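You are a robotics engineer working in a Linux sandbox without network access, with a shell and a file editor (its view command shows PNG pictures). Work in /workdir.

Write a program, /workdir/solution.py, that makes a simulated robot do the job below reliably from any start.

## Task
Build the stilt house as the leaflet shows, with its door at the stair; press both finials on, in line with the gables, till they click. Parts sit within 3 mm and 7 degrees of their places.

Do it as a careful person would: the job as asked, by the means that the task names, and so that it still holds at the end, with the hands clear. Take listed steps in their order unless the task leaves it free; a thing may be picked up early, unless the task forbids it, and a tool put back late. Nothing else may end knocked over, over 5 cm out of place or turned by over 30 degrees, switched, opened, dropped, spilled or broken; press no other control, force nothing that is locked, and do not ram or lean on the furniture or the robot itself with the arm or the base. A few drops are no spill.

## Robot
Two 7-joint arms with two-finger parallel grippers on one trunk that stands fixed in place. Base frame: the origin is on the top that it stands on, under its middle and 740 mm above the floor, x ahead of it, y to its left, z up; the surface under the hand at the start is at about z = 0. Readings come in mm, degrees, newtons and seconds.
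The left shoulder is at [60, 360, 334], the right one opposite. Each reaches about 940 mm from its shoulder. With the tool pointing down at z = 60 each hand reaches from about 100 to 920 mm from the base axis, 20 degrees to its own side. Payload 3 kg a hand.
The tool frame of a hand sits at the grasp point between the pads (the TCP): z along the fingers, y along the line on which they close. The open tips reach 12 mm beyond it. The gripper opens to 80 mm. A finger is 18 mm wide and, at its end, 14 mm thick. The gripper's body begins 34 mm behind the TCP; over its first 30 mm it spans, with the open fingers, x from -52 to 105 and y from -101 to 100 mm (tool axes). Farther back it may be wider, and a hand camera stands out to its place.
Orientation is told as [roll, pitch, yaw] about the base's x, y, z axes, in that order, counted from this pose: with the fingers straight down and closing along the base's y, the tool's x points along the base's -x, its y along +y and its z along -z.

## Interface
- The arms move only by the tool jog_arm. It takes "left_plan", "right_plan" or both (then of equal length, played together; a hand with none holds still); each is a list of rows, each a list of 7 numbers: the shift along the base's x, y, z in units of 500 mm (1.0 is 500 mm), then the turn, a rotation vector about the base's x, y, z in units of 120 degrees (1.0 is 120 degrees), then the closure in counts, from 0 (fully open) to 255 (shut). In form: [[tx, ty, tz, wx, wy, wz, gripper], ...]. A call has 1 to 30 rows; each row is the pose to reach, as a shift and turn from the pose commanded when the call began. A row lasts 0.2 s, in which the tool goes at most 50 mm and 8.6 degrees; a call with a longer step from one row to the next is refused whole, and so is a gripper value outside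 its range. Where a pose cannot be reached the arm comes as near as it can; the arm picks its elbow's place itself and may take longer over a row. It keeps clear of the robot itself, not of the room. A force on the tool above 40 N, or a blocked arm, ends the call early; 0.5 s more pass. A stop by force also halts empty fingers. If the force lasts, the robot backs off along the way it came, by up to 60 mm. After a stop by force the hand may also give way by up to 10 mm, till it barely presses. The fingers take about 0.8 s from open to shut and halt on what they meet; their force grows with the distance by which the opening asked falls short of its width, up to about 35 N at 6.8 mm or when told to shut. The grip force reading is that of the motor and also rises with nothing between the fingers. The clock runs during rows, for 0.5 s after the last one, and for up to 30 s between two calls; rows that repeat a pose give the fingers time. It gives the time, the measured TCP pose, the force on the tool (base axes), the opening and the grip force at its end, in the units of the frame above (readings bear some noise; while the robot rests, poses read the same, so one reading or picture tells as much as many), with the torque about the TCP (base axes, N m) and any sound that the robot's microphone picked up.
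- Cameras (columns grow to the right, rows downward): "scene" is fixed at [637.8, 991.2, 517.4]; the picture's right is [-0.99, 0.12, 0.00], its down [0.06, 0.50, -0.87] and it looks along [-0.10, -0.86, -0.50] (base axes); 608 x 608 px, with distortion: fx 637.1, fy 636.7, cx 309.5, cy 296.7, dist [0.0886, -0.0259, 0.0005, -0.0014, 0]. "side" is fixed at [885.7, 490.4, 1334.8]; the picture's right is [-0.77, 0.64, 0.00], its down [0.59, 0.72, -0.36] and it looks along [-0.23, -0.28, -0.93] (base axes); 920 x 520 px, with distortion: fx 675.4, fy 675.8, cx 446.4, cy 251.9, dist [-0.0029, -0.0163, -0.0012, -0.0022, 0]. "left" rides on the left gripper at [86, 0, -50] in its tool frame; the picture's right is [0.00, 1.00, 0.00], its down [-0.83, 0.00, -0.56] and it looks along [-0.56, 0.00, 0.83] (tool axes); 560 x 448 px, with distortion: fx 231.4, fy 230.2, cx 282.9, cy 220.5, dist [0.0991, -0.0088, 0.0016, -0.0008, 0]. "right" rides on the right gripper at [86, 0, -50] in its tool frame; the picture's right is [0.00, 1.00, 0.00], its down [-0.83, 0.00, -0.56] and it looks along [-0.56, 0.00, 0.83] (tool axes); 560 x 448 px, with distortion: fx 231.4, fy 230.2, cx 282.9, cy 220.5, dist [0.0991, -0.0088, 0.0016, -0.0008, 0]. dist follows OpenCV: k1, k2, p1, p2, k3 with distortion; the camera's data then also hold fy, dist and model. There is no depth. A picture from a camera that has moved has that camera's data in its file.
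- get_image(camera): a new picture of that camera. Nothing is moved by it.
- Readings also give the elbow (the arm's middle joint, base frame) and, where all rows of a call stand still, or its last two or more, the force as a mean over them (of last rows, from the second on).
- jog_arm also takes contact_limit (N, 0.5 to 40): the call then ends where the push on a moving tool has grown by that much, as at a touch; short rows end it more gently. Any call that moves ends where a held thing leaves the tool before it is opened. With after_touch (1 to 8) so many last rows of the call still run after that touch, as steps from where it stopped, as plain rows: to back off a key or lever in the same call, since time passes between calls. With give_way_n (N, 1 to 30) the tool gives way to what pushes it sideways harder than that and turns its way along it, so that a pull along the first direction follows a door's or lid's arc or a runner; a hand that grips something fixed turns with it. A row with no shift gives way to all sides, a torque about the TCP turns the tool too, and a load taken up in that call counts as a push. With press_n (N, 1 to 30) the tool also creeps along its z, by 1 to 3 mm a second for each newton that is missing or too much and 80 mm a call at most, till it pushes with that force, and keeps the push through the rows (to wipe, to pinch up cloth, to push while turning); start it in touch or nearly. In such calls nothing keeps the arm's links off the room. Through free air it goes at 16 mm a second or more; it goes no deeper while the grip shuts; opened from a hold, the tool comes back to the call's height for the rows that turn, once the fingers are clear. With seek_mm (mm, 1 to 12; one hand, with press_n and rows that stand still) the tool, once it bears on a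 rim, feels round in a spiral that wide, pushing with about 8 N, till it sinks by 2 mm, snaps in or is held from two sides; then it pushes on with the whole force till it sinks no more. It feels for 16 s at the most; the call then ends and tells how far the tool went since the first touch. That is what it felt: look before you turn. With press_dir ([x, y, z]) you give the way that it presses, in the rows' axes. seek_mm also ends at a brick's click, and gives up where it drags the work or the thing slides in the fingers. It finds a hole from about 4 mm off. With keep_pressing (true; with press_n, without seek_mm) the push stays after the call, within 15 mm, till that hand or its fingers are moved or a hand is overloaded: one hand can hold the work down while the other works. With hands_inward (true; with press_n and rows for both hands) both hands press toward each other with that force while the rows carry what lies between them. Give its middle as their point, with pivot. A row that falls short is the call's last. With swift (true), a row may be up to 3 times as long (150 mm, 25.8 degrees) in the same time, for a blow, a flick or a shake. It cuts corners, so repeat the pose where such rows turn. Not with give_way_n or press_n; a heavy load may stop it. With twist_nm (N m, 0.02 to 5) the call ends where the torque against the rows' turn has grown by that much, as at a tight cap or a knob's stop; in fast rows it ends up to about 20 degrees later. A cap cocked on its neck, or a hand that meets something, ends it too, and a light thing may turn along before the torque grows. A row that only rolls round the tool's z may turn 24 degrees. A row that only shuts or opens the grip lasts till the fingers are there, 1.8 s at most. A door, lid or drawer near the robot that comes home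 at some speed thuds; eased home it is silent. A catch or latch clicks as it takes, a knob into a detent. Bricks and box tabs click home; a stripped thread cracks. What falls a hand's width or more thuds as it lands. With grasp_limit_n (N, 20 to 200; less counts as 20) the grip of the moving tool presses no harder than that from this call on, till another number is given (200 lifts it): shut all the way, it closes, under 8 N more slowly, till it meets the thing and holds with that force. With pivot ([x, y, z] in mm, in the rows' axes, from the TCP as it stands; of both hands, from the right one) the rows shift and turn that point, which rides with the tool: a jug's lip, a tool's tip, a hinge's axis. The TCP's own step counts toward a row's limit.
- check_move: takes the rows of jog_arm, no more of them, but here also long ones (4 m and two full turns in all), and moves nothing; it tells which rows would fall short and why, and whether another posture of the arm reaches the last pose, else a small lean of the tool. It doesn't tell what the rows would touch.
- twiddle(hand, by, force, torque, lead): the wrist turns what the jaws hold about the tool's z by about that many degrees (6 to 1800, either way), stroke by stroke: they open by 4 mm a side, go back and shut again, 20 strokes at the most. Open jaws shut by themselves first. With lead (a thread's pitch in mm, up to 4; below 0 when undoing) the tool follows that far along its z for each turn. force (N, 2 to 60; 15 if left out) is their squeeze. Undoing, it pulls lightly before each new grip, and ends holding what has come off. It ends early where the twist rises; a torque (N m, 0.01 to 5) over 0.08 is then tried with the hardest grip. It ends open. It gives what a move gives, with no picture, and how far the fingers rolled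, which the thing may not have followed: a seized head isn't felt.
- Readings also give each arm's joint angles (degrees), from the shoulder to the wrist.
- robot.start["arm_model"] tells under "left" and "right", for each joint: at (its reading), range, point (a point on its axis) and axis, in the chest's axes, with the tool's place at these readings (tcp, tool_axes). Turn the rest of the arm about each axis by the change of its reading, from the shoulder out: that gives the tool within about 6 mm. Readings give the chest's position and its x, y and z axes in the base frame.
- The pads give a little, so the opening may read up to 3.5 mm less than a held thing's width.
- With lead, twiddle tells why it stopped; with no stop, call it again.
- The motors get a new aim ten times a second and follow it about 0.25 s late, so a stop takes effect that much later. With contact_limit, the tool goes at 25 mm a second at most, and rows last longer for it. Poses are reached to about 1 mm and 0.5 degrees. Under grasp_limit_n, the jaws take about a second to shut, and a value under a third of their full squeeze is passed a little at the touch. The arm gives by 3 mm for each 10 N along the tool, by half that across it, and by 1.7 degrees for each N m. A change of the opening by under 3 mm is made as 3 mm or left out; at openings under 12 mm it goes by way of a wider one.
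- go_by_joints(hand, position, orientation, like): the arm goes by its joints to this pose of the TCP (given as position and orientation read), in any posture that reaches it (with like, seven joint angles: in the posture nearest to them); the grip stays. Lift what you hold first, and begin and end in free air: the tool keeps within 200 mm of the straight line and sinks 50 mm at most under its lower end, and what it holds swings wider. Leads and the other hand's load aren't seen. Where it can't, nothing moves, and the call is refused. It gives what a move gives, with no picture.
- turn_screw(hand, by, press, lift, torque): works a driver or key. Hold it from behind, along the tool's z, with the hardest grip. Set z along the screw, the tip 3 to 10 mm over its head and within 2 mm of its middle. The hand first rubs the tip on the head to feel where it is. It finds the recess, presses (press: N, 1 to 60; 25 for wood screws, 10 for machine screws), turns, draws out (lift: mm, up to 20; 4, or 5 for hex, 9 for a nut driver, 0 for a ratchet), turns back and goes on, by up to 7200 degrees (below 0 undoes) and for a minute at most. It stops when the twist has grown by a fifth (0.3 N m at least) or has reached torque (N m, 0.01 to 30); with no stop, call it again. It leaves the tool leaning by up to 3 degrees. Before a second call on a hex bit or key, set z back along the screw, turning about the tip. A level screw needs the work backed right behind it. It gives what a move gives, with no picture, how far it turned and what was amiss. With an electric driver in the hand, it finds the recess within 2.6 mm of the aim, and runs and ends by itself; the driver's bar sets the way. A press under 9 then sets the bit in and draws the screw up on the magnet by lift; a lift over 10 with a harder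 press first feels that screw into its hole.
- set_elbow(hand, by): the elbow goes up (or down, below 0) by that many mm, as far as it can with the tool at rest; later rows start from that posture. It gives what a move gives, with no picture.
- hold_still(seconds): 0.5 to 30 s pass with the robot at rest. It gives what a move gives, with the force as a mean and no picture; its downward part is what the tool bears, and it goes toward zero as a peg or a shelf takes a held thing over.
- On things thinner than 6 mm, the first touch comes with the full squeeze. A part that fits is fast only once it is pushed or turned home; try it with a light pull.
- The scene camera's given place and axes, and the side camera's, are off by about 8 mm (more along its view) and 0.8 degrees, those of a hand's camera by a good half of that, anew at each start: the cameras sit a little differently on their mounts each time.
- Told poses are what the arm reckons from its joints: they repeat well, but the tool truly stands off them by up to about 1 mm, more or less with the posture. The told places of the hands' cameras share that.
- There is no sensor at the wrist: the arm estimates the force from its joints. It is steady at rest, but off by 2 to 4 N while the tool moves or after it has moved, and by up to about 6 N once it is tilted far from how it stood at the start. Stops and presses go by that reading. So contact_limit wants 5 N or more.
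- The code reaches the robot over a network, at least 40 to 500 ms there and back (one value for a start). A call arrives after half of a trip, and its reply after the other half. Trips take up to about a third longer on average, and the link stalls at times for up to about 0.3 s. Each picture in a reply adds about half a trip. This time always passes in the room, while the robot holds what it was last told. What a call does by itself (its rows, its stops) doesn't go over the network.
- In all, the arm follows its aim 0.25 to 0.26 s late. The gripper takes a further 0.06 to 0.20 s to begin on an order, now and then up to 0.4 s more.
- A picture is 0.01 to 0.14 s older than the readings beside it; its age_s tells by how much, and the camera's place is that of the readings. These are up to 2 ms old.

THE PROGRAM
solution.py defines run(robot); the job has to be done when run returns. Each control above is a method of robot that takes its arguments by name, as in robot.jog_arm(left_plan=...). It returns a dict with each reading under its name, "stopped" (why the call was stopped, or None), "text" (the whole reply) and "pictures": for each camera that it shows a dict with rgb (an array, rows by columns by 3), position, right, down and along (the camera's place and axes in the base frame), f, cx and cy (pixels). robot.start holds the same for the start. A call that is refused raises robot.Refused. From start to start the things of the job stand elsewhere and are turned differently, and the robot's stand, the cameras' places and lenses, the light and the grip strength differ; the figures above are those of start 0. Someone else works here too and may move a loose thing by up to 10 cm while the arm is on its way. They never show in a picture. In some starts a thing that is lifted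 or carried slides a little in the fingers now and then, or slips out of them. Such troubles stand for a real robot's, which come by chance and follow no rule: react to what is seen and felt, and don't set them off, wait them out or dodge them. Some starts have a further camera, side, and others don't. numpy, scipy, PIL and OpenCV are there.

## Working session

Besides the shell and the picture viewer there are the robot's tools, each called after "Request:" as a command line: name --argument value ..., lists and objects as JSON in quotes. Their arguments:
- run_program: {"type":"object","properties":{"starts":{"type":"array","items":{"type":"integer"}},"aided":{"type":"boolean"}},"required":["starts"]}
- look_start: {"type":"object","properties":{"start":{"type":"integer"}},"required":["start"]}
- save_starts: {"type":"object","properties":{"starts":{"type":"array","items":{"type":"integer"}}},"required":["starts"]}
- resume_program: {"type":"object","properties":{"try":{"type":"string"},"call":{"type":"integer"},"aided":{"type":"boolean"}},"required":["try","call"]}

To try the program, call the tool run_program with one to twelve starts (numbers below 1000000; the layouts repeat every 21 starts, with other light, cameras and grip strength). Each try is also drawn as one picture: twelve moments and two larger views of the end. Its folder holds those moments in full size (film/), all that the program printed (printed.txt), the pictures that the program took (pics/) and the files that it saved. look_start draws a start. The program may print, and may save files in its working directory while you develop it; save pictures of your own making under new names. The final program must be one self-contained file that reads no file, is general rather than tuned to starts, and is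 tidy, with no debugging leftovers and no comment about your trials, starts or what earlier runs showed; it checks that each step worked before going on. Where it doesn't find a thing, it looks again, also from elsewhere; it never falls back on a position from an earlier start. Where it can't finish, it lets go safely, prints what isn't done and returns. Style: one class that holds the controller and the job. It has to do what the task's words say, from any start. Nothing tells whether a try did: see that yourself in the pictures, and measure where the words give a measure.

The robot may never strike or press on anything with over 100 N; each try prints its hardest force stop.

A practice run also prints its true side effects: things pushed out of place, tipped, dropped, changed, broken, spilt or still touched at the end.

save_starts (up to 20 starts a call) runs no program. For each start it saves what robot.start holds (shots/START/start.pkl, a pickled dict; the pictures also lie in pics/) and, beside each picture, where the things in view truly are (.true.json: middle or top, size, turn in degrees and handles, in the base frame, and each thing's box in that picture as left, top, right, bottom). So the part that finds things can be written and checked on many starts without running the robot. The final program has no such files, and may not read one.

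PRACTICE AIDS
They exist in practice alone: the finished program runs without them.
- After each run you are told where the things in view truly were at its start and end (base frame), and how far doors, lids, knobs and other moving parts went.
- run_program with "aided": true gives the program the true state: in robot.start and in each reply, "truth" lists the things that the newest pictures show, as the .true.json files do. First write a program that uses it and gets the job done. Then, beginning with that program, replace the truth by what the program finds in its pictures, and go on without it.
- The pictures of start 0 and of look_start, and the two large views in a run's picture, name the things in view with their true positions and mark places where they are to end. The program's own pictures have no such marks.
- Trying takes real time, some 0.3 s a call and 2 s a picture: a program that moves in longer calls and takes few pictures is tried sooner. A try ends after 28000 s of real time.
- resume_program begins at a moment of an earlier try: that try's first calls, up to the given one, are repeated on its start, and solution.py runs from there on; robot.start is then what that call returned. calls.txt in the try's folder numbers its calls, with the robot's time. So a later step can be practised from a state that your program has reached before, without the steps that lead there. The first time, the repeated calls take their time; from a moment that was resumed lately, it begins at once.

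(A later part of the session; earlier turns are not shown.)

```bash
cd /workdir; ls; wc -l src/*
```

```text
dev
pics
runs
shots
solution.py
src
start0
v
    65 src/p0_head.py
    74 src/p1_geometry.py
   244 src/p2_shapes.py
   124 src/p3_arm.py
    69 src/p4_motion.py
   235 src/p5_views.py
   215 src/p6_search.py
   215 src/p7_room.py
   324 src/p8_plan.py
   199 src/p90_stock.py
   267 src/p91_handle.py
   177 src/p92_job.py
  2208 total
```

```bash
cd /workdir; cat src/p91_handle*
```

```text
    # ------------------------------------------------------------------ picking and placing

    def house(self):
        return [self.board] + [thing for thing in self.things if thing.seat]

    @staticmethod
    def home(seat):
        return seat.base.pose @ seat.pose

    def lose(self, thing, reason):
        """Puts a thing down as missing, and ends the present attempt."""
        self.miss(thing)
        raise RuntimeError(f"the {thing.kind} {reason}")

    def confirm(self, thing, views):
        """Measures a lying part anew."""
        turn = thing.kind != "jar" or abs(thing.pose[2, 2]) < 0.9
        merit = self.search_about(thing, views, thing.pose, self.spread((2, 2, 0), (0, 0, 3 * turn)),
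                                  self.on_level(2, 4 * turn))
        if merit < self.LEAST_MERIT:
            self.lose(thing, "is not where it was")

    def lift(self, arm, rise):
        """Takes a tool up from a grip, slowly at first."""
        start, slow, out, top = (self.over(arm.tool, height) for height in (0, 15, 30, rise))
        self.jog(arm, self.line(start, slow, 5) + self.line(slow, out, 20) + self.line(out, top, 20))

    def close_on(self, arm, thing, grasp, poses):
        """Leads open fingers through poses onto a part and shuts them. Tells whether they hold it."""
        opening = arm.opening
        self.jog(arm, poses, contact_limit=9)
        if norm((arm.tool - poses[-1])[:, 3]) < 2.5:
            self.set_opening(arm, 0)
            if max(grasp.width - 4.5, 1.5) < arm.opening < grasp.width + 3:
                arm.load, arm.grasp = thing, inv(arm.tool) @ thing.pose
                arm.width = min(grasp.width, arm.opening + 1.5)
                return True
            self.set_opening(arm, opening)
        return False

    def grip(self, thing, plan):
        """Comes down on a part and takes hold of it."""
        top, out, tool = (self.over(thing.pose @ plan.grasp.tool, height) for height in (plan.pick.rise, 29, 0))
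        self.glide(plan.arm, top)
        if not self.close_on(plan.arm, thing, plan.grasp, self.line(top, out, 10) + self.line(out, tool, 10)):
            plan.arm.vain.append(tool)
            self.lift(plan.arm, plan.pick.rise)
            self.lose(thing, "is not felt where it was seen")

    def approach(self, plan):
        self.set_opening(plan.arm, plan.pick.low.opening)
        self.travel(plan.arm, plan.pick.top)

    def pick(self, thing, plan):
        self.approach(plan)
        self.confirm(thing, [self.look(plan.arm)])
        self.grip(thing, plan)
        self.lift(plan.arm, plan.pick.rise)

    def two_views(self, arm):
        """A view of each hand; where they disagree, that of this hand counts."""
        views = [self.look(arm), self.look(self.other(arm))]
        views[0].play, views[1].play = 0.15, 1.0
        return views

    def both_views(self, arm):
        """A view of each hand, and the house measured anew as the working hand sees it."""
        views = self.two_views(arm)
        self.fit(views, [(self.house(), self.spread((1.5, 1.5, 0.4), (0.02, 0.02, 0.5)))], (5, 3, 2))
        if self.merit(self.board, views) < 0.2:
            self.lose(self.board, "is not where it was")
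        return views

    def search_load(self, arm, views, slack):
        """Seeks a held part in the plane of the pads, more widely if it has slid. Tells its merit."""
        for shift, turn, count in ((4, 5, 1200), (12, 5, 5000), (16, 20, 6000), (4, 5, 1200)):
            start, slide = arm.load.pose, self.spread((shift, 0.3, shift), (0.5, turn, 0.5), arm.tool)
            merit = self.search_about(arm.load, views, arm.tool, slide, slack, count)
            if merit > 0.6 and self.travelled(arm.load, start) < 2:
                break
        return merit

    def measure_load(self, arm, views, base=None):
        """Measures how a part sits in the fingers, and where the part that is to bear it is.

        Tells whether the part is made out, and how far it has slid.
        """
        load, start = arm.load, arm.load.pose
        slack = self.spread((1.5, 0.5, 1.5), (0.7, 2, 0.7), arm.tool)
        plain = self.search_load(arm, views, slack) > self.LEAST_MERIT
        if not plain:
            load.pose = start
        groups = [([load], slack)]
        if base:
            groups.append(([base], self.spread((0.4, 0.4, 0.3), (0.1, 0.1, 0.3))))
        if base and base is not self.board:
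            groups.append((self.without(self.house(), [base]), self.spread(0.2, 0.05)))
        self.fit(views, groups, (3, 2, 1.5, 1.5))
        arm.grasp = inv(arm.tool) @ load.pose
        return plain, self.travelled(load, start)

    def lower(self, arm, goal, entry):
        """Lowers a held part into its place. Tells how far above it the part has stopped."""
        tool = goal @ inv(arm.grasp)
        self.glide(arm, self.raised(tool, entry + 2), 5)
        self.glide(arm, self.raised(tool, -0.8), 1.5, contact_limit=8)
        return arm.tool[2, 3] - tool[2, 3]

    def release(self, arm, access):
        arm.load = None
        self.set_opening(arm, access.low.opening)
        self.lift(arm, access.rise)

    def put_down(self, plan):
        """Sets a held part down on the table."""
        arm, thing = plan.arm, plan.arm.load
        self.travel(arm, plan.place.top)
        self.measure_load(arm, [self.look(arm)])
        access = self.way_in(thing, plan.pose)
        self.lower(arm, self.raised(plan.pose, -2), 8)
        self.release(arm, access)
        thing.pose, thing.astray = plan.pose, False

    def hand_over(self, plan):
        """Passes a held part to the other hand."""
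        giver, taker, thing = plan.first.arm, plan.second.arm, plan.first.arm.load
        self.park(taker)
        self.set_opening(taker, plan.taking.near.opening)
        self.travel(giver, plan.giving.near)
        if not self.try_travel(taker, plan.taking.away):
            raise RuntimeError("the hands do not get together")
        self.measure_load(giver, self.two_views(taker))
        if not self.hands_fit(self.present_grasp(giver), plan.second.grasp, 2):
            raise RuntimeError(f"the {thing.kind} has slid too far in the fingers")
        tool = thing.pose @ plan.second.grasp.tool
        self.glide(taker, tool @ self.pose((0, 0, -60)))
        taken = self.close_on(taker, thing, plan.second.grasp, self.line(taker.tool, tool, 10))
        leaver, stances = (giver, plan.giving) if taken else (taker, plan.taking)
        leaver.load = None
        self.set_opening(leaver, stances.near.opening)
        self.glide(leaver, leaver.tool @ inv(stances.near.tool) @ stances.away.tool, 15)
        if not taken:
            raise RuntimeError(f"the other hand does not get hold of the {thing.kind}")
        self.measure_load(taker, self.two_views(taker))

    def bring_over(self, arm, seat, twin):
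        """Carries a held part high over its seat, and looks at it from new sides till it is plain."""
        thing, watcher = arm.load, self.other(arm)
        for _ in range(3):
            access = self.way_in(thing, self.home(seat) @ twin)
            self.travel(arm, access.top)
            self.post_watcher(thing, access, seat.entry + 7)
            plain, slide = self.measure_load(arm, self.both_views(arm), seat.base)
            if plain and slide < 5:
                break
            watcher.vain.append(watcher.tool)

    def hover(self, arm, seat, twin):
        """Holds a part just over its seat and measures both there. Returns the stances for going in."""
        access = self.way_in(arm.load, self.home(seat) @ twin)
        for _ in range(3):
            self.glide(arm, self.raised(access.low.tool, seat.entry + 7), 15)
            _, slide = self.measure_load(arm, self.both_views(arm), seat.base)
            access = self.way_in(arm.load, self.home(seat) @ twin)
            if slide < 4:
                break
        return access

    def insert(self, arm, seat, twin):
        """Sets a held part into its seat. If it bears on a rim, it is lifted and tried a little aside."""
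        thing = arm.load
        self.bring_over(arm, seat, twin)
        for along, across in self.NUDGES:
            access = self.hover(arm, seat, twin)
            x, y = self.unit(access.low.tool[:2, 1])
            goal = self.home(seat) @ twin
            aim = self.moved(goal, (along * y + across * x, across * y - along * x, 0))
            if self.lower(arm, aim, seat.entry) < 0.35 * seat.entry:
                self.release(arm, access)
                thing.pose = goal
                return
        arm.vain.append(arm.tool)
        self.lift(arm, 30)
        raise RuntimeError(f"the {thing.kind} does not go in")

    def way_in(self, thing, goal):
        """The stances for setting a held part down at a pose."""
        plan = self.plan_move(thing, [goal])
        if not plan:
            raise RuntimeError(f"the {thing.kind} has slid too far in the fingers")
        return plan.place

    def check_seat(self, arm, thing):
        """Measures a part that was let go, and notes whether it sits in a seat."""
        anchor, pose = self.board.pose, thing.pose
        views = self.both_views(arm)
        thing.pose = self.board.pose @ inv(anchor) @ pose
        if thing.kind == "finial":
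            self.measure_roof(views, thing)
        turn = 0 if thing.kind == "jar" else 3
        self.fit(views, [([thing], self.spread(1.5, (2, 2, turn)))], (4, 3, 2, 1.5, 1.5))
        self.settle(thing)
        if self.merit(thing, views) < self.LEAST_MERIT or not thing.seat:
            self.lose(thing, "is not seen in its seat")

    def measure_roof(self, views, finial):
        """Measures how far the roof, with its finials, has slid along its ridge."""
        roof, = self.of_kind("roof")
        group = [roof] + [each for each in self.of_kind("finial") if each.seat or each is finial]
        self.fit(views, [(group, self.spread((3, 0.2, 0.2), 0.1, roof.pose))], (6, 4, 3, 2, 1.5))

    def roof_slip(self):
        """The shift by which the roof stands off its seat along its ridge."""
        roof, = self.of_kind("roof")
        home = self.home(roof.seat)
        return home[:3, 0] * (home[:3, 0] @ (roof.pose - home)[:3, 3])

    def sits(self, thing, seat):
        """Whether a part sits in a seat. A loose finial may be turned anyhow, and the roof may slide."""
        seen = inv(self.home(seat)) @ thing.pose @ self.nearest_twin(thing, seat)
        loose, turn = seat.kind == "finial" and not seat.clicked, abs(self.twist(np.eye(4), seen))
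        off = (seen[:3, 3] - (0, 0, 2 * loose)) * (0.4 if seat.kind == "roof" else 1, 1, 1)
        return (norm(off) < 2.5 + loose and self.lean(seen) < 6 + 4 * loose
                and (turn < 6 or loose or seat.kind == "jar"))

    def settle(self, thing):
        """Notes the seat that a part sits in. One that bears others takes on the seat's sides."""
        thing.seat = next((seat for seat in self.seats if seat.kind == thing.kind and self.sits(thing, seat)), None)
        if thing.seat and any(seat.base is thing for seat in self.seats):
            thing.pose = thing.pose @ self.nearest_twin(thing, thing.seat)

    def nearest_twin(self, thing, seat):
        """The turn that leaves a part looking the same and brings it most in line with a seat."""
        return min(thing.shape.twins, key=lambda twin: abs(self.twist(self.home(seat), thing.pose @ twin)))

    def press_on(self, finial, seat):
        """Takes a finial on its peg by its cross, turns it and presses it home.

        The hand also keeps the roof from sliding along its ridge, and draws it back if it has.
        """
        cross = self.pose((0, 0, 25.5), (0, 0, 90)) @ self.TOOL_DOWN
        grasps = [Record(tool=twin @ cross, width=4, cost=0) for twin in finial.shape.twins]
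        twin = self.nearest_twin(finial, seat)
        plan = self.plan_move(finial, [self.home(seat) @ twin], grasps)
        if not plan:
            raise RuntimeError("no hand can turn the finial")
        arm = plan.arm
        self.approach(plan)
        self.post_watcher(finial, plan.pick, 0)
        self.check_seat(arm, finial)
        self.grip(finial, plan)
        slip = self.roof_slip()
        tool = self.moved(arm.tool, -slip, (0, 0, self.twist(finial.pose, self.home(seat) @ twin)))
        self.glide(arm, tool, 1)
        for thing in [seat.base] + [each for each in self.of_kind("finial") if each.seat]:
            thing.pose = self.moved(thing.pose, -slip)
        self.clicked = seat.clicked
        for force in (8, 12, 16, 20, 25, 30, 30):
            if not self.clicked:
                self.jog(arm, [self.raised(tool, arm.tool[2, 3] - tool[2, 3])] * 8, press_n=force)
        seat.clicked = self.clicked
        self.release(arm, plan.place)
        finial.pose = self.home(seat) @ twin
        self.check_seat(arm, finial)
        if not seat.clicked:
            raise RuntimeError("the finial does not click")
```

```bash
cd /workdir; cat src/p90_stock* src/p92_job*
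```

```text
    # ------------------------------------------------------------------ taking stock

    def look_from(self, arm, target, distance, heading, dip):
        """A view of a point from there, or None if the hand does not get there."""
        stance = self.stance(arm, self.view_pose(target, distance, heading, dip))
        roomy = stance and self.gap_to_things(stance, self.standing()) > 24
        return self.look(arm) if roomy and self.try_travel(arm, stance) else None

    def look_over(self, hand):
        """Views from high up of a hand's side of the table."""
        views = [self.look_from(self.arms[hand], *outlook) for outlook in self.OUTLOOKS[hand]]
        return [view for view in views if view]

    def look_about(self, place, distance, dip, count):
        """Views of a place from some sides, by the nearer hand as far as it gets there."""
        views, taken = [], []
        for arm in sorted(self.arms.values(), key=lambda each: norm(each.points[0] - place)):
            if len(views) < count and not arm.load:
                self.keep_away(self.other(arm), place)
                side = np.sign(arm.points[0, 1])
                for heading in -side * np.array([0, 80, 160, -70, 120, 40, -35, 200]):
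                    if len(views) < count and all(abs((heading - each + 180) % 360 - 180) > 35 for each in taken):
                        if view := self.look_from(arm, place, distance, heading, dip):
                            views.append(view)
                            taken.append(heading)
        return views

    def keep_away(self, arm, place):
        """Parks an arm that stands near a place."""
        balls = self.arm_balls(arm)
        if (norm(balls[:, :2] - place[:2], axis=1) - balls[:, 3]).min() < 170:
            self.park(arm)

    def first_rests(self, kind):
        """How a part is laid out for the job."""
        heights = {"stilt": 6, "gable": 16, "window wall": 16, "door wall": 16, "finial": 8}
        return self.pose([(0, 0, heights.get(kind, 0))], (0, 90 * (kind == "finial"), 0))

    def fallen_rests(self, shape, count=2000):
        """Many ways in which a part may lie: on any side or aslant, on the table or on things."""
        hull = ConvexHull(shape.corners)
        slants = self.random.normal(size=(count, 3)) * self.random.choice((1e-3, 0.15, 0.6), (count, 1))
        downs = self.unit(hull.equations[self.some_faces(hull, count), :3] + slants)
        poses = self.pose(turn=self.unit(np.cross(downs, (0, 0, -1))) * np.degrees(np.arccos(-downs[:, 2:])))
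        poses[:, 2, 3] = (self.random.choice((0, 0, 0, 0, 8, 17, 17, 17, 45, 74), count)
                          - (poses[:, 2, :3] @ shape.corners.T).min(axis=1))
        return poses

    def discover(self, kind, views):
        """Finds a thing as it is laid out; if the views do not show it, it is sought in more."""
        for more in (None, "left", "right"):
            views = views + (self.look_over(more) if more else [])
            thing, merit = self.find(kind, views, self.first_rests(kind))
            if merit > (0.1 if kind == "board" else 0.25):
                self.things.append(thing)
                return thing
        raise RuntimeError(f"no {kind} is seen")

    def add_rack(self, kind):
        """Puts a rack under the row of parts that stand in it."""
        places = np.array([thing.pose[:2, 3] for thing in self.things if thing.kind in self.RACKS[kind]])
        x, y = np.linalg.svd(places - places.mean(axis=0))[2][0]
        pose = self.pose((*places.mean(axis=0), 0), (0, 0, np.degrees(np.arctan2(y, x))))
        self.things.append(self.make_thing(kind, pose))

    def calibrate(self, views, things, reaches):
        """Finds how both cameras sit on their mounts from things that many views share."""
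        for view in views:
            view.play = 0.3
        groups = [([thing], self.on_level(4, 4)) for thing in things]
        self.fit(views, groups, reaches, eyes=list(self.arms.values()))

    def calibrate_roughly(self, views):
        """Turns each view so that it shows the board in its place, and calibrates from that."""
        pose, aligned = self.board.pose, []
        for view in views:
            merit = self.search_about(self.board, [view], pose, self.spread(10, (0, 0, 2)),
                                      self.spread(5, 1))
            if merit > 0.45:
                camera = self.camera(view)
                view.offset = inv(camera) @ pose @ inv(self.board.pose) @ camera
                aligned.append(view)
            self.board.pose = pose
        self.calibrate(aligned, [self.board], (2, 3, 2, 2))

    def tell_walls_apart(self, views):
        """Swaps the two walls if the views suit that better."""
        walls = [thing for thing in self.things if thing.kind in ("window wall", "door wall")]
        merits = []
        for _ in range(2):
            walls[0].pose, walls[1].pose = walls[1].pose, walls[0].pose
            merits.append(sum(self.merit(wall, views) for wall in walls))
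        if merits[0] > merits[1]:
            walls[0].pose, walls[1].pose = walls[1].pose, walls[0].pose

    def take_stock(self):
        """Finds the board, the leaflet and all parts, and calibrates both cameras on them."""
        sides = {hand: self.look_over(hand) for hand in ("right", "left")}
        views = sides["right"] + sides["left"]
        self.board = self.discover("board", views)
        self.calibrate_roughly(views)
        self.discover("leaflet", views)
        for rack, kinds in self.RACKS.items():
            for kind in kinds:
                self.discover(kind, sides["right"])
            self.add_rack(rack)
        self.tell_walls_apart(sides["right"])
        for kind in ("roof", "floor", "jar", "finial", "finial", "stair"):
            self.discover(kind, sides["left"])
        for arm in self.arms.values():
            side = np.sign(arm.points[0, 1])
            near = (self.look_from(arm, self.middle(self.board), 240, -side * heading, dip)
                    for heading, dip in ((160, 75), (80, 55), (0, 70)))
            views += [view for view in near if view]
            self.park(arm)
        parts = [thing for thing in self.things if thing.kind != "leaflet"]
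        self.calibrate(views, parts, (4, 3, 2, 1.5, 1.5))
        self.table = ConvexHull([self.middle(thing)[:2] for thing in parts]).equations

    # ------------------------------------------------------------------ finding a part again

    def best_place(self, thing, views, distance):
        """Where the views best show a missing part: where it was, shifted, or fallen; with the merit."""
        near, same = (self.middle(thing), distance), self.changed(thing)
        merit = self.search_about(same, views, same.pose, self.spread(2, 3), self.spread(1.5, 2))
        found = [(same, merit)]
        rests = np.array([self.first_rests(thing.kind)[0], thing.pose])
        for level in (True, False):
            if max(merit for _, merit in found) < 0.6:
                found.append(self.find(thing.kind, views, rests, near, level))
            rests = self.fallen_rests(thing.shape)
        return max(found, key=lambda each: each[1])

    def seek(self, thing):
        """Looks for a missing part about its last place, in ever wider rings. Returns the close views."""
        place, views = np.append(self.middle(thing)[:2], 40), []
        for distance, dip, ring in ((270, 65, 200), (330, 48, 300), (420, 75, 900)):
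            views += self.look_about(place, distance, dip, 3)
            found, merit = self.best_place(thing, views, ring) if views else (None, 0)
            if merit > 0.25:
                self.things.append(found)
                close = self.look_about(self.middle(found), 150 + thing.shape.radius, 60, 2)
                self.things.pop()
                found, merit = self.best_place(found, close + views[-3:], 40)
                if merit > 0.4:
                    thing.pose = self.raised(found.pose, max(0, -self.lowest(found)))
                    return close + views
        raise RuntimeError(f"the {thing.kind} is not found again")

    def check_things(self, things, views):
        """Measures things anew in views that show them; those that are not there go missing.

        Parts that others have been built upon cannot have left their seats.
        """
        for thing in things:
            if thing.seat and not self.has_headroom(thing, thing.pose):
                continue
            if sum(self.visible_edges(view, thing, self.things)[3].sum() for view in views) > 60:
                seen = self.changed(thing)
                self.things = self.without(self.things, [thing])
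                merit = self.search_about(seen, views, seen.pose, self.spread(1.5, 2), self.spread(1.5, 2))
                self.things.append(thing)
                shift, turn = self.difference(thing.pose, seen.pose)
                if merit < 0.2 or (merit > 0.4 and (norm(shift) > 2.5 or norm(turn) > 6)):
                    self.miss(thing)

    def miss(self, thing):
        if self.holder(thing):
            self.holder(thing).load = None
            thing.pose = self.raised(thing.pose, -self.lowest(thing))
        self.things = self.without(self.things, [thing])
        self.missing.append(thing)
        thing.seat, thing.astray = None, True

    def find_missing(self):
        """Finds all missing parts again, and checks what lies round about them."""
        for arm in self.arms.values():
            if self.missing and not arm.load:
                self.back_off(arm)
        checked = []
        while self.missing:
            thing, start = self.missing[0], self.missing[0].pose
            views = self.seek(thing)
            if thing is self.board:
                for part in self.house()[1:]:
                    part.pose = thing.pose @ inv(start) @ part.pose
            self.things.append(self.missing.pop(0))
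            self.settle(thing)
            checked.append(thing)
            near = [each for each in self.without(self.standing(), checked + self.missing) if each.kind not in self.FIXTURES
                    and norm(self.middle(each) - self.middle(thing)) < 120 + each.shape.radius]
            self.check_things(near, views)
            checked += near

    def back_off(self, arm):
        """Takes a low hand straight up, if it is free to go."""
        way = self.leg(arm, [self.raised(arm.tool, max(0, 170 - arm.tool[2, 3]))], self.gap)
        if way:
            self.jog(arm, [stance.tool for stance in way[1:]])

    # ------------------------------------------------------------------ the job

    def make_seats(self):
        """The leaflet's steps: each part, what bears it, its place there, and how deep it goes in."""
        steps = [("stilt", "board", (x, y, 6), 0, 12) for y in (44, 2) for x in (-44, 44)]
        steps += [("floor", "board", (0, 23, 66), 0, 11),
                  ("window wall", "floor", (0, 35.5, 8), 0, 8),
                  ("door wall", "floor", (0, -35.5, 8), 0, 8),
                  ("gable", "floor", (-59.5, 0, 8), 90, 8), ("gable", "floor", (59.5, 0, 8), 90, 8),
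                  ("jar", "board", (47, -62, 13), 0, 5), ("stair", "board", (0, -53.5, 13), 0, 5),
                  ("roof", "floor", (0, 0, 40.3), 0, 12),
                  ("finial", "roof", (-57, 0, 82), 0, 8), ("finial", "roof", (57, 0, 82), 0, 8)]
        return [Record(kind=kind, base=self.of_kind(base)[0], entry=entry, clicked=False, mishaps=0,
                       pose=self.pose(place, (0, 0, yaw))) for kind, base, place, yaw, entry in steps]

    def of_kind(self, kind):
        return [thing for thing in self.things if thing.kind == kind]

    def twins(self, seat):
        """The ways in which a part may go into its seat; a finial first goes on loose, turned anyhow."""
        if seat.kind == "finial":
            return [self.pose((0, 0, 2.5), (0, 0, yaw)) for yaw in range(0, 360, 20)]
        return self.shapes[seat.kind].twins

    def goals(self, seat):
        return [self.home(seat) @ twin for twin in self.twins(seat)]

    def lay_aside(self, thing, plan):
        if not self.holder(thing):
            self.pick(thing, plan)
        self.put_down(plan)

    def pass_on(self, thing, plan):
        """Hands a part over; one that lies is only picked up, and measured for a new plan."""
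        if self.holder(thing):
            self.hand_over(plan)
        else:
            self.pick(thing, plan.first)
            self.measure_load(plan.first.arm, [self.look(plan.first.arm)])

    def plan_regrip(self, thing, goals):
        """A move that lays a part down so that one hand can then bring it to a goal, or None."""
        known = {}
        return self.plan_aside(thing, self.first_rests(thing.kind)[0],
                               lambda: self.plan_move(thing, goals, None, self.FAIR_COST, known))

    def clear_neighbour(self, thing, goals):
        """Lays aside a loose part that hinders another one, where it lies or at its goal."""
        places = np.array([self.middle(thing), goals[0][:3, 3]])
        loose = sorted(filter(self.is_loose, self.standing(thing)),
                       key=lambda each: cdist(self.carry(each.pose, each.shape.corners), places).min())
        stuck = not self.plan_move(thing, [thing.pose])
        for count in range(1, 6 if stuck else 3):
            with self.supposing(loose[:count], self.pose((0, 0, -1000))):
                helps = (self.plan_move(thing, [thing.pose]) if stuck else
                         self.plan_move(thing, goals, dearest=self.FAIR_COST) or self.plan_regrip(thing, goals))
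            for other in loose[count - 1::-1] if helps else []:
                if plan := self.plan_aside(other, other.pose):
                    self.lay_aside(other, plan)
                    return True
        return False

    def make_way(self, thing, goals):
        """Does one thing toward bringing a part to a goal, if one hand cannot do that at once."""
        held = self.holder(thing)
        if (held or thing.astray) and (plan := self.plan_pass(thing, goals)):
            self.pass_on(thing, plan)
        elif plan := (self.plan_regrip(thing, goals)
                      or (held or thing.astray) and self.plan_aside(thing, thing.pose)):
            self.lay_aside(thing, plan)
        elif held or not self.clear_neighbour(thing, goals):
            if held or not (plan := self.plan_pass(thing, goals)):
                return False
            self.pass_on(thing, plan)
        return True

    def candidates(self, seat):
        """The parts for a seat: one that is held or lies on the board, or else all, the farthest first."""
        things = [thing for thing in self.of_kind(seat.kind) if not thing.seat]
        things.sort(key=lambda thing: (thing.astray, -thing.pose[0, 3]))
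        return ([thing for thing in things if self.holder(thing)]
                or [thing for thing in things if thing.astray and
                    abs(self.carry(inv(self.board.pose), self.middle(thing))[:2]).max() < 110] or things)

    def choose(self, seat):
        """A part for a seat and a plan for it, after making way for it if need be."""
        dearest = self.FAIR_COST
        for rounds_left in range(10, -1, -1):
            things, goals = self.candidates(seat), self.goals(seat)
            for thing in things:
                if plan := self.plan_move(thing, goals, dearest=dearest):
                    return thing, plan
            if dearest == np.inf:
                break
            if rounds_left < 2 or not any(self.make_way(thing, goals) for thing in things):
                dearest = np.inf
        seat.mishaps += 3
        self.lose(things[0], "cannot be gripped")

    def fill(self, seat):
        thing, plan = self.choose(seat)
        twin = self.twins(seat)[plan.index]
        if not self.holder(thing):
            self.post_watcher(thing, plan.place, seat.entry + 7, plan.pick)
            self.pick(thing, plan)
        seat.clicked = False
        self.insert(plan.arm, seat, twin)
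        self.check_seat(plan.arm, thing)

    def occupant(self, seat):
        return next((thing for thing in self.things if thing.seat is seat), None)

    def open_seats(self):
        return [seat for seat in self.seats
                if not self.occupant(seat) or (seat.kind == "finial" and not seat.clicked)]

    def work_on(self, seat):
        """Does what is next for a seat. After a mishap the job goes on from how things then are."""
        try:
            if self.occupant(seat):
                self.press_on(self.occupant(seat), seat)
            else:
                self.fill(seat)
        except (RuntimeError, self.robot.Refused) as mishap:
            seat.mishaps += 1
            if seat.mishaps > 7:
                raise
            print(f"Trying again: {mishap}.")
        self.find_missing()

    def inspect(self):
        """Looks at the finished house from all round."""
        views = self.look_about(self.middle(self.board) + (0, 0, 90), 290, 40, 3)
        self.check_things(self.house(), views)
        self.find_missing()

    def centre_roof(self):
        """Draws the roof back by a finial if it stands off its seat."""
        for seat in self.seats[:-3:-1] * 2:
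            if norm(self.roof_slip()) > 1.5:
                self.work_on(seat)

    def build(self):
        self.take_stock()
        self.seats = self.make_seats()
        for _ in range(3):
            while seats := self.open_seats():
                self.work_on(seats[0])
            self.centre_roof()
            self.inspect()
            if not self.open_seats():
                return
        raise RuntimeError("parts keep leaving their seats")

    def clear_hands(self):
        """Sets down what a hand still holds, and takes both hands away."""
        for arm in self.arms.values():
            with contextlib.suppress(RuntimeError, self.robot.Refused):
                if arm.load and (plan := self.plan_aside(arm.load, arm.load.pose)):
                    self.put_down(plan)
        for arm in self.arms.values():
            with contextlib.suppress(RuntimeError, self.robot.Refused):
                self.back_off(arm)
                self.park(arm)

    def run(self):
        try:
            self.build()
        except (RuntimeError, self.robot.Refused) as trouble:
            left = ", ".join(seat.kind for seat in self.open_seats()) if self.seats else "all parts"
            print(f"Not done, since {trouble}. Not in place: {left or 'nothing that is known of'}.")
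        self.clear_hands()


def run(robot):
    StiltHouseBuilder(robot).run()
```

```bash
cd /workdir; cat src/p8_plan*
```

```text
    # ------------------------------------------------------------------ choosing grips

    def grasps(self, shape):
        """The ways to hold a part: the tool's pose on it, the width and a cost for each.

        A small part may also be taken with the corners of the pads, by a hand that lies far over.
        """
        if shape.grasps is None:
            shape.grasps = []
            part = Record(kind="part", shape=shape, pose=np.eye(4))
            first, _, usual, _ = shape.pinches[0]
            for point, axis, width, backs, *surcharge in shape.pinches:
                pinch = self.pose(point)
                across = np.cross(axis, (1, 0, 0)) if axis[2] else (0, 0, -1)
                pinch[:3, :3] = np.transpose([np.cross(axis, across), axis, across])
                holds = [(angle, (0, 0, -back)) for angle in range(0, 360, 10) for back in backs]
                if shape.radius < 24:
                    holds += [(angle + 90 * k, (6.5, 0, -9.5)) for angle in (40, 45, 50) for k in range(4)]
                for (angle, offset), flip in itertools.product(holds, (0, 180)):
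                    tool = pinch @ self.pose(turn=(0, angle, 0)) @ self.spun(flip) @ self.pose(offset)
                    if all(self.box_gap(self.hand_boxes(width + slack), tool, [part], 3) > gap
                           for slack, gap in ((6, 1.8), (1, 0.3))):
                        cost = (3 * offset[0] - offset[2] + 0.3 * norm(np.subtract(point, first))
                                + 2 * abs(width - usual) + sum(surcharge))
                        shape.grasps.append(Record(tool=tool, width=width, cost=cost))
        return shape.grasps

    def over(self, tool, height):
        """A tool on its way up from a grip; if it closes aslant or lies low, it first backs out."""
        low = tool[2, 3] < 22.5 and tool[2, 2] > -0.8
        back = min(height, 70 if low else 30 if abs(tool[2, 1]) > 0.1 else 0)
        return self.raised(tool @ self.pose((0, 0, -back)), height - back)

    def room_at(self, thing, pose, grasp, slacks, least):
        """A cost for how tight and how blind it is to come down on a part at a pose, and the best opening."""
        tool, things = pose @ grasp.tool, self.standing(thing)
        part, best = self.changed(thing, pose=pose), (np.inf, None)
        for slack in slacks:
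            opening, gap = min(grasp.width + 2 * slack, self.FULL_OPENING), np.inf
            for passing in (self.over(tool, height) for height in (0, 12, 30, 60)):
                gap = min(gap, self.hand_gap(passing, opening, things, most=10))
                if gap < least:
                    break
                if self.box_gap(self.hand_boxes(opening), passing, [part], most=2) < 0.9 * least:
                    break
            else:
                best = min(best, (max(0, 9 - gap) ** 2 + 1.5 * (slacks[-1] - slack), opening))
            if gap < least:
                break
        cost, opening = best
        if opening:
            camera = self.carry(self.raised(tool, 12), self.CAMERA_PLACE)
            points = self.carry(self.raised(pose, 12), thing.shape.skin[:40, :3])
            cost += 300 * max(0, np.mean(self.free_share(camera, points, things) < 1) - 0.15)
        return cost, opening

    def has_headroom(self, thing, pose):
        """Whether a part at a pose is free to go straight up; holes and slots may hold it."""
        points = self.carry(pose, thing.shape.cloud.T[::4])
        middle = self.carry(pose, thing.shape.middle)
        points[:, :2] += 2.5 * self.unit(middle[:2] - points[:, :2])
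        return all(self.free_share(middle + (0, 0, 1e4), points + (0, 0, 3 if self.is_loose(other) else 15),
                                   [other]).min() > 1 for other in self.standing(thing))

    def is_loose(self, thing):
        return not thing.seat and thing.kind not in ("board", *self.FIXTURES)

    def has_porch(self, stance, things):
        """Whether an arm can leave a stance by some porch, and come back to it."""
        gap = functools.partial(self.gap_to_things, things=things)
        ways = (self.leg(stance, corners, gap) for corners in self.porches(stance))
        return any(way and self.keeps_to(way[-1], way[::-1]) for way in ways)

    def access(self, arm, thing, pose, grasp, opening):
        """An arm's stances at a part with this pose and clear above it, or None if it has none."""
        tool, things = pose @ grasp.tool, self.standing(thing)
        stance = self.stance(arm, tool, opening=opening, load=thing, grasp=inv(grasp.tool))
        if not stance:
            return None
        for rise in range(30, 200, 10):
            top = self.over(tool, rise)
            if min(self.hand_gap(top, opening, things + [self.changed(thing, pose=pose)]),
                   self.load_gap(thing.shape, top @ stance.grasp, things)) >= self.TRAVEL_GAP:
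                break
        way = self.follow(stance, self.line(tool, top))
        if (way and min(self.link_gap(each, things) for each in [stance] + way) >= self.TRAVEL_GAP
                and self.has_porch(way[-1], things)):
            return Record(low=stance, top=way[-1], rise=rise)
        return None

    def awkwardness(self, arm, tools, most_lean):
        """Costs for poses that grow with lean and turn, across the robot's middle, and with each vain try."""
        leans = self.lean(tools, (0, 0, -1))
        costs = (leans ** 1.5 / 8 + 0.02 * abs(self.twist(self.TOOL_DOWN, tools))
                 + 0.15 * np.maximum(0, -tools[..., 1, 3] * np.sign(arm.points[0, 1])))
        for vain in arm.vain:
            near = norm(tools[..., :2, 3] - vain[:2, 3], axis=-1) < 60
            costs += 30 * near * (norm((tools - vain)[..., :3, :3], axis=(-2, -1)) < 0.5)
        return np.where((leans < most_lean) & (self.least(self.hand_boxes(10), tools, 2) > -1), costs, np.inf)

    def holder(self, thing):
        return next((arm for arm in self.arms.values() if arm.load is thing), None)

    @staticmethod
    def once(known, key, method, *arguments):
        """What a method gives; it is worked out only the first time, and kept in known."""
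        if key not in known:
            known[key] = method(*arguments)
        return known[key]

    def options(self, thing, goals, arms, grasps, known, picking=False, dearest=np.inf):
        """Arms, grips and goals that leave room to set a part down, and if picking, to pick it up.

        They come by rising cost. Room is checked, and adds to the cost, only as they come up.
        """
        tools, queue = np.array([grasp.tool for grasp in grasps]), []
        for side, arm in enumerate(arms):
            costs = self.awkwardness(arm, np.array(goals)[:, None] @ tools, 95)
            costs += [grasp.cost for grasp in grasps]
            costs += self.awkwardness(arm, thing.pose @ tools, 65) if picking else 0
            queue += [(costs[index, k], side, index, k, None) for index, k in np.argwhere(costs < dearest)]
        heapq.heapify(queue)
        while queue and queue[0][0] < dearest:
            cost, side, index, k, ends = heapq.heappop(queue)
            arm, grasp = arms[side], grasps[k]
            if ends:
                yield Record(arm=arm, grasp=grasp, index=index, cost=cost, ends=ends)
                continue
            ends = []
            for pose, slacks in [(thing.pose, (4, 7, 10))] * picking + [(goals[index], (3, 5, 8))]:
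                if cost < dearest:
                    key = slacks, grasp.width, (pose @ grasp.tool + 0.013).round(1).tobytes()
                    tightness, opening = self.once(known, key, self.room_at, thing, pose, grasp, slacks,
                                                   0.5 if arm.load else 2)
                    cost += tightness
                    ends.append((key, pose, opening))
            if cost < dearest:
                heapq.heappush(queue, (cost, side, index, k, ends))

    def in_reach(self, thing, option, known):
        """Whether the arm gets to both ends of an option; its stances there are then added to it."""
        found = []
        for key, pose, opening in option.ends:
            found.append(self.once(known, (key, option.arm.name), self.access, option.arm, thing,
                                   pose, option.grasp, opening))
            if not found[-1]:
                return False
        option.pick, option.place = found[0], found[-1]
        return True

    def present_grasp(self, arm):
        return Record(tool=inv(arm.grasp), width=arm.width, cost=0)

    def plan_move(self, thing, goals, grasps=None, dearest=np.inf, known=None):
        """The cheapest way for one hand to bring a part to one of the goals, or None."""
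        holder, known = self.holder(thing), {} if known is None else known
        if holder:
            options = self.options(thing, goals, [holder], [self.present_grasp(holder)], known)
        elif self.has_headroom(thing, thing.pose) and self.has_headroom(thing, goals[0]):
            options = self.options(thing, goals, list(self.arms.values()),
                                   grasps or self.grasps(thing.shape), known, True, dearest)
        else:
            return None
        return next((option for option in options if self.in_reach(thing, option, known)), None)

    # ------------------------------------------------------------------ laying a part aside

    def free_spots(self, thing):
        """A few spots on the table with room about them for a part, the handiest first."""
        spots = np.mgrid[330:720:30, -300:600:30].reshape(2, -1).T.astype(float)
        spots = spots[(spots @ self.table[:, :2].T + self.table[:, 2]).max(axis=1) < 15]
        others = np.vstack([self.carry(each.pose, each.shape.cloud.T[::5])[:, :2]
                            for each in self.standing(thing)])
        room = cdist(spots, others).min(axis=1) - norm(thing.shape.half[:2])
        from_house = norm(spots - self.board.pose[:2, 3], axis=1) - thing.shape.radius
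        costs = (0.2 * abs(spots[:, 0] - 540) + 0.05 * abs(spots[:, 1] - 350)
                 - np.minimum(room, 80) - 0.7 * np.minimum(from_house, 290))
        best = []
        for spot in spots[room > 10][np.argsort(costs[room > 10])]:
            if len(best) < 3 and all(norm(spot - other) > 70 for other in best):
                best.append(spot)
        return best

    def lying_poses(self, thing, spot, rest):
        """A part on the table at a spot, with the same side up as in a rest and turned every way."""
        parts = [self.changed(thing, pose=self.spun(yaw) @ rest) for yaw in range(0, 360, 30)]
        return [self.moved(part.pose, (*(spot - self.middle(part)[:2]), -self.lowest(part))) for part in parts]

    @contextlib.contextmanager
    def supposing(self, things, pose):
        """Takes parts to lie at another pose for a while."""
        poses, loads = [thing.pose for thing in things], [arm.load for arm in self.arms.values()]
        for thing in things:
            thing.pose = pose
            if holder := self.holder(thing):
                holder.load = None
        yield
        for thing, start in zip(things, poses):
            thing.pose = start
        for arm, load in zip(self.arms.values(), loads):
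            arm.load = load

    def plan_aside(self, thing, rest, suits=lambda: True):
        """A move that lays a part in a rest at a free spot where it suits; or None."""
        known = {}
        for spot in self.free_spots(thing):
            poses = self.lying_poses(thing, spot, rest)
            while poses and (plan := self.plan_move(thing, poses, known=known)):
                plan.pose = poses.pop(plan.index)
                with self.supposing([thing], plan.pose):
                    if suits():
                        return plan
        return None

    # ------------------------------------------------------------------ from hand to hand

    def hands_fit(self, first, second, least=5):
        """Whether two hands can hold a part in these grips, and each come and go along its fingers."""
        boxes = [self.hand_boxes(min(grasp.width + self.PASSING_SLACK, self.FULL_OPENING))
                 for grasp in (first, second)]
        edges = [(each[:, :1] + self.CUBE_EDGES * (each[:, 1:] - each[:, :1])).reshape(-1, 3) for each in boxes]
        for backs in ((0, 0), (25, 0), (0, 25), (60, 0), (0, 60)):
            tools = [grasp.tool @ self.pose((0, 0, -back)) for grasp, back in zip((first, second), backs)]
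            for k in (0, 1):
                points = self.carry(inv(tools[k]) @ tools[1 - k], edges[1 - k])
                if self.box_distances(np.float32(boxes[k]), np.float32(points.T)).min() < least:
                    return False
        return True

    def meeting_poses(self, thing, options):
        """Poses of a part in the air, with each of two hands on its own side of it; the handiest first."""
        sides = [np.sign(option.arm.points[0, 1]) for option in options]
        across = sum(side * option.grasp.tool[:3, 2] for side, option in zip(sides, options))
        level = self.pose(turn=Rotation.align_vectors((0, -1, 0), across)[0].as_rotvec(degrees=True))
        poses = [self.pose(place, (0, 0, yaw)) @ self.pose(turn=(0, roll, 0)) @ level @ self.pose(-thing.shape.middle)
                 for place in ((560, -100, 250), (560, 100, 280), (600, 0, 330))
                 for yaw in (0, -25, 25) for roll in range(0, 360, 30)]
        costs = sum(self.awkwardness(option.arm, np.array(poses) @ option.grasp.tool, 110) for option in options)
        costs += self.random.uniform(0, 30, len(poses))
        return [poses[k] for k in np.argsort(costs)[:40] if costs[k] < np.inf]

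    def meeting(self, thing, options, pose):
        """For each of two arms its stance with the part at a pose, and backed away from it; or None."""
        things, stances = self.standing(thing), []
        for option in options:
            tool = pose @ option.grasp.tool
            near = self.stance(option.arm, tool, load=thing, grasp=inv(option.grasp.tool),
                               opening=min(option.grasp.width + self.PASSING_SLACK, self.FULL_OPENING))
            away = self.line(tool, tool @ self.pose((0, 0, -80 - thing.shape.radius)))
            way = near and self.follow(self.changed(near, load=None), away)
            if not way or min(self.gap_to_things(each, things) for each in [near] + way) < 20:
                return None
            stances.append(Record(near=near, away=way[-1]))
        for one, other in (stances, stances[::-1]):
            if (self.gap_between(one.near, other.away) < self.TRAVEL_GAP
                    or not self.has_porch(one.near, things) or not self.has_porch(one.away, things)):
                return None
        return stances

    def distinct(self, options, count):
        """The first so many options with another arm or another grip each."""
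        best = {}
        for option in itertools.takewhile(lambda _: len(best) < count, options):
            best.setdefault((option.arm.name, id(option.grasp)), option)
        return list(best.values())

    def plan_pass(self, thing, goals):
        """A way to bring a part to one of the goals by passing it from hand to hand, or None."""
        holder, grasps, known = self.holder(thing), self.grasps(thing.shape), {}
        arms = list(self.arms.values())
        if holder:
            firsts = [Record(arm=holder, grasp=self.present_grasp(holder), cost=0)]
        else:
            free = self.has_headroom(thing, thing.pose)
            firsts = self.distinct(self.options(thing, [thing.pose], arms, grasps, known), 200 * free)
        seconds = self.distinct(self.options(thing, goals, self.without(arms, [holder]), grasps, known),
                                400 * bool(firsts))
        pairs = [(first, second) for first in firsts for second in seconds if first.arm is not second.arm]
        pairs.sort(key=lambda pair: pair[0].cost + pair[1].cost
                   + 80 * pair[0].grasp.tool[:3, 2] @ pair[1].grasp.tool[:3, 2])
        usable = ((first, second) for first, second in pairs[:6000]
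                  if self.hands_fit(first.grasp, second.grasp) and self.in_reach(thing, second, known)
                  and (holder or self.in_reach(thing, first, known)))
        for pair in itertools.islice(usable, 25):
            for pose in self.meeting_poses(thing, pair):
                if stances := self.meeting(thing, pair, pose):
                    return Record(first=pair[0], second=pair[1], giving=stances[0], taking=stances[1])
        return None

    # ------------------------------------------------------------------ the watching hand

    def watch_worth(self, watcher, worker, thing):
        """How much a watching camera adds to what the working hand's own camera sees of a part."""
        view = self.imagined_view(watcher, worker)
        weights = self.visible_edges(view, thing, [thing] + self.standing())[3]
        rays = self.unit(np.array([self.camera(view)[:3, 3], self.carry(worker.tool, self.CAMERA_PLACE)])
                         - self.middle(thing))
        return weights.sum() * norm(np.cross(*rays)) / norm(self.camera(view)[:3, 3] - self.middle(thing))

    def post_watcher(self, thing, access, height, *others):
        """Takes the other hand to where it sees a part that is held that high over a low stance.

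        It keeps clear of the working arm's stances in that access and in the others.
        """
        worker = self.changed(access.low, tool=self.raised(access.low.tool, height))
        thing = self.changed(thing, pose=worker.tool @ worker.grasp)
        stances = [stance for each in (access, *others) for stance in (each.low, each.top)]
        watcher, posts = self.other(worker), []
        side = np.sign(watcher.points[0, 1])
        tools = [self.view_pose(self.middle(thing), distance, -side * heading, dip)
                 for heading in range(-10, 191, 20) for distance in (250, 300, 370, 450)
                 for dip in (12, 28, 42)]
        for stance in [watcher] + [self.stance(watcher, tool) for tool in tools]:
            if (stance and abs(stance.joints[4]) < 110 and min(self.gap_between(stance, each) for each in stances) > 30
                    and self.hand_gap(stance.tool, stance.opening, self.standing()) > 20
                    and self.link_gap(stance, self.standing()) > 20):
                tried = any(norm((stance.tool - vain)[:, 3]) < 130 for vain in watcher.vain[-2:])
                favour = 0.2 if tried else 1.5 if stance is watcher else 1
                posts.append((favour * self.watch_worth(stance, worker, thing), stance))
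        for _, stance in sorted(posts, key=lambda post: -post[0])[:8]:
            if self.try_travel(watcher, stance):
                return
        self.park(watcher)
```

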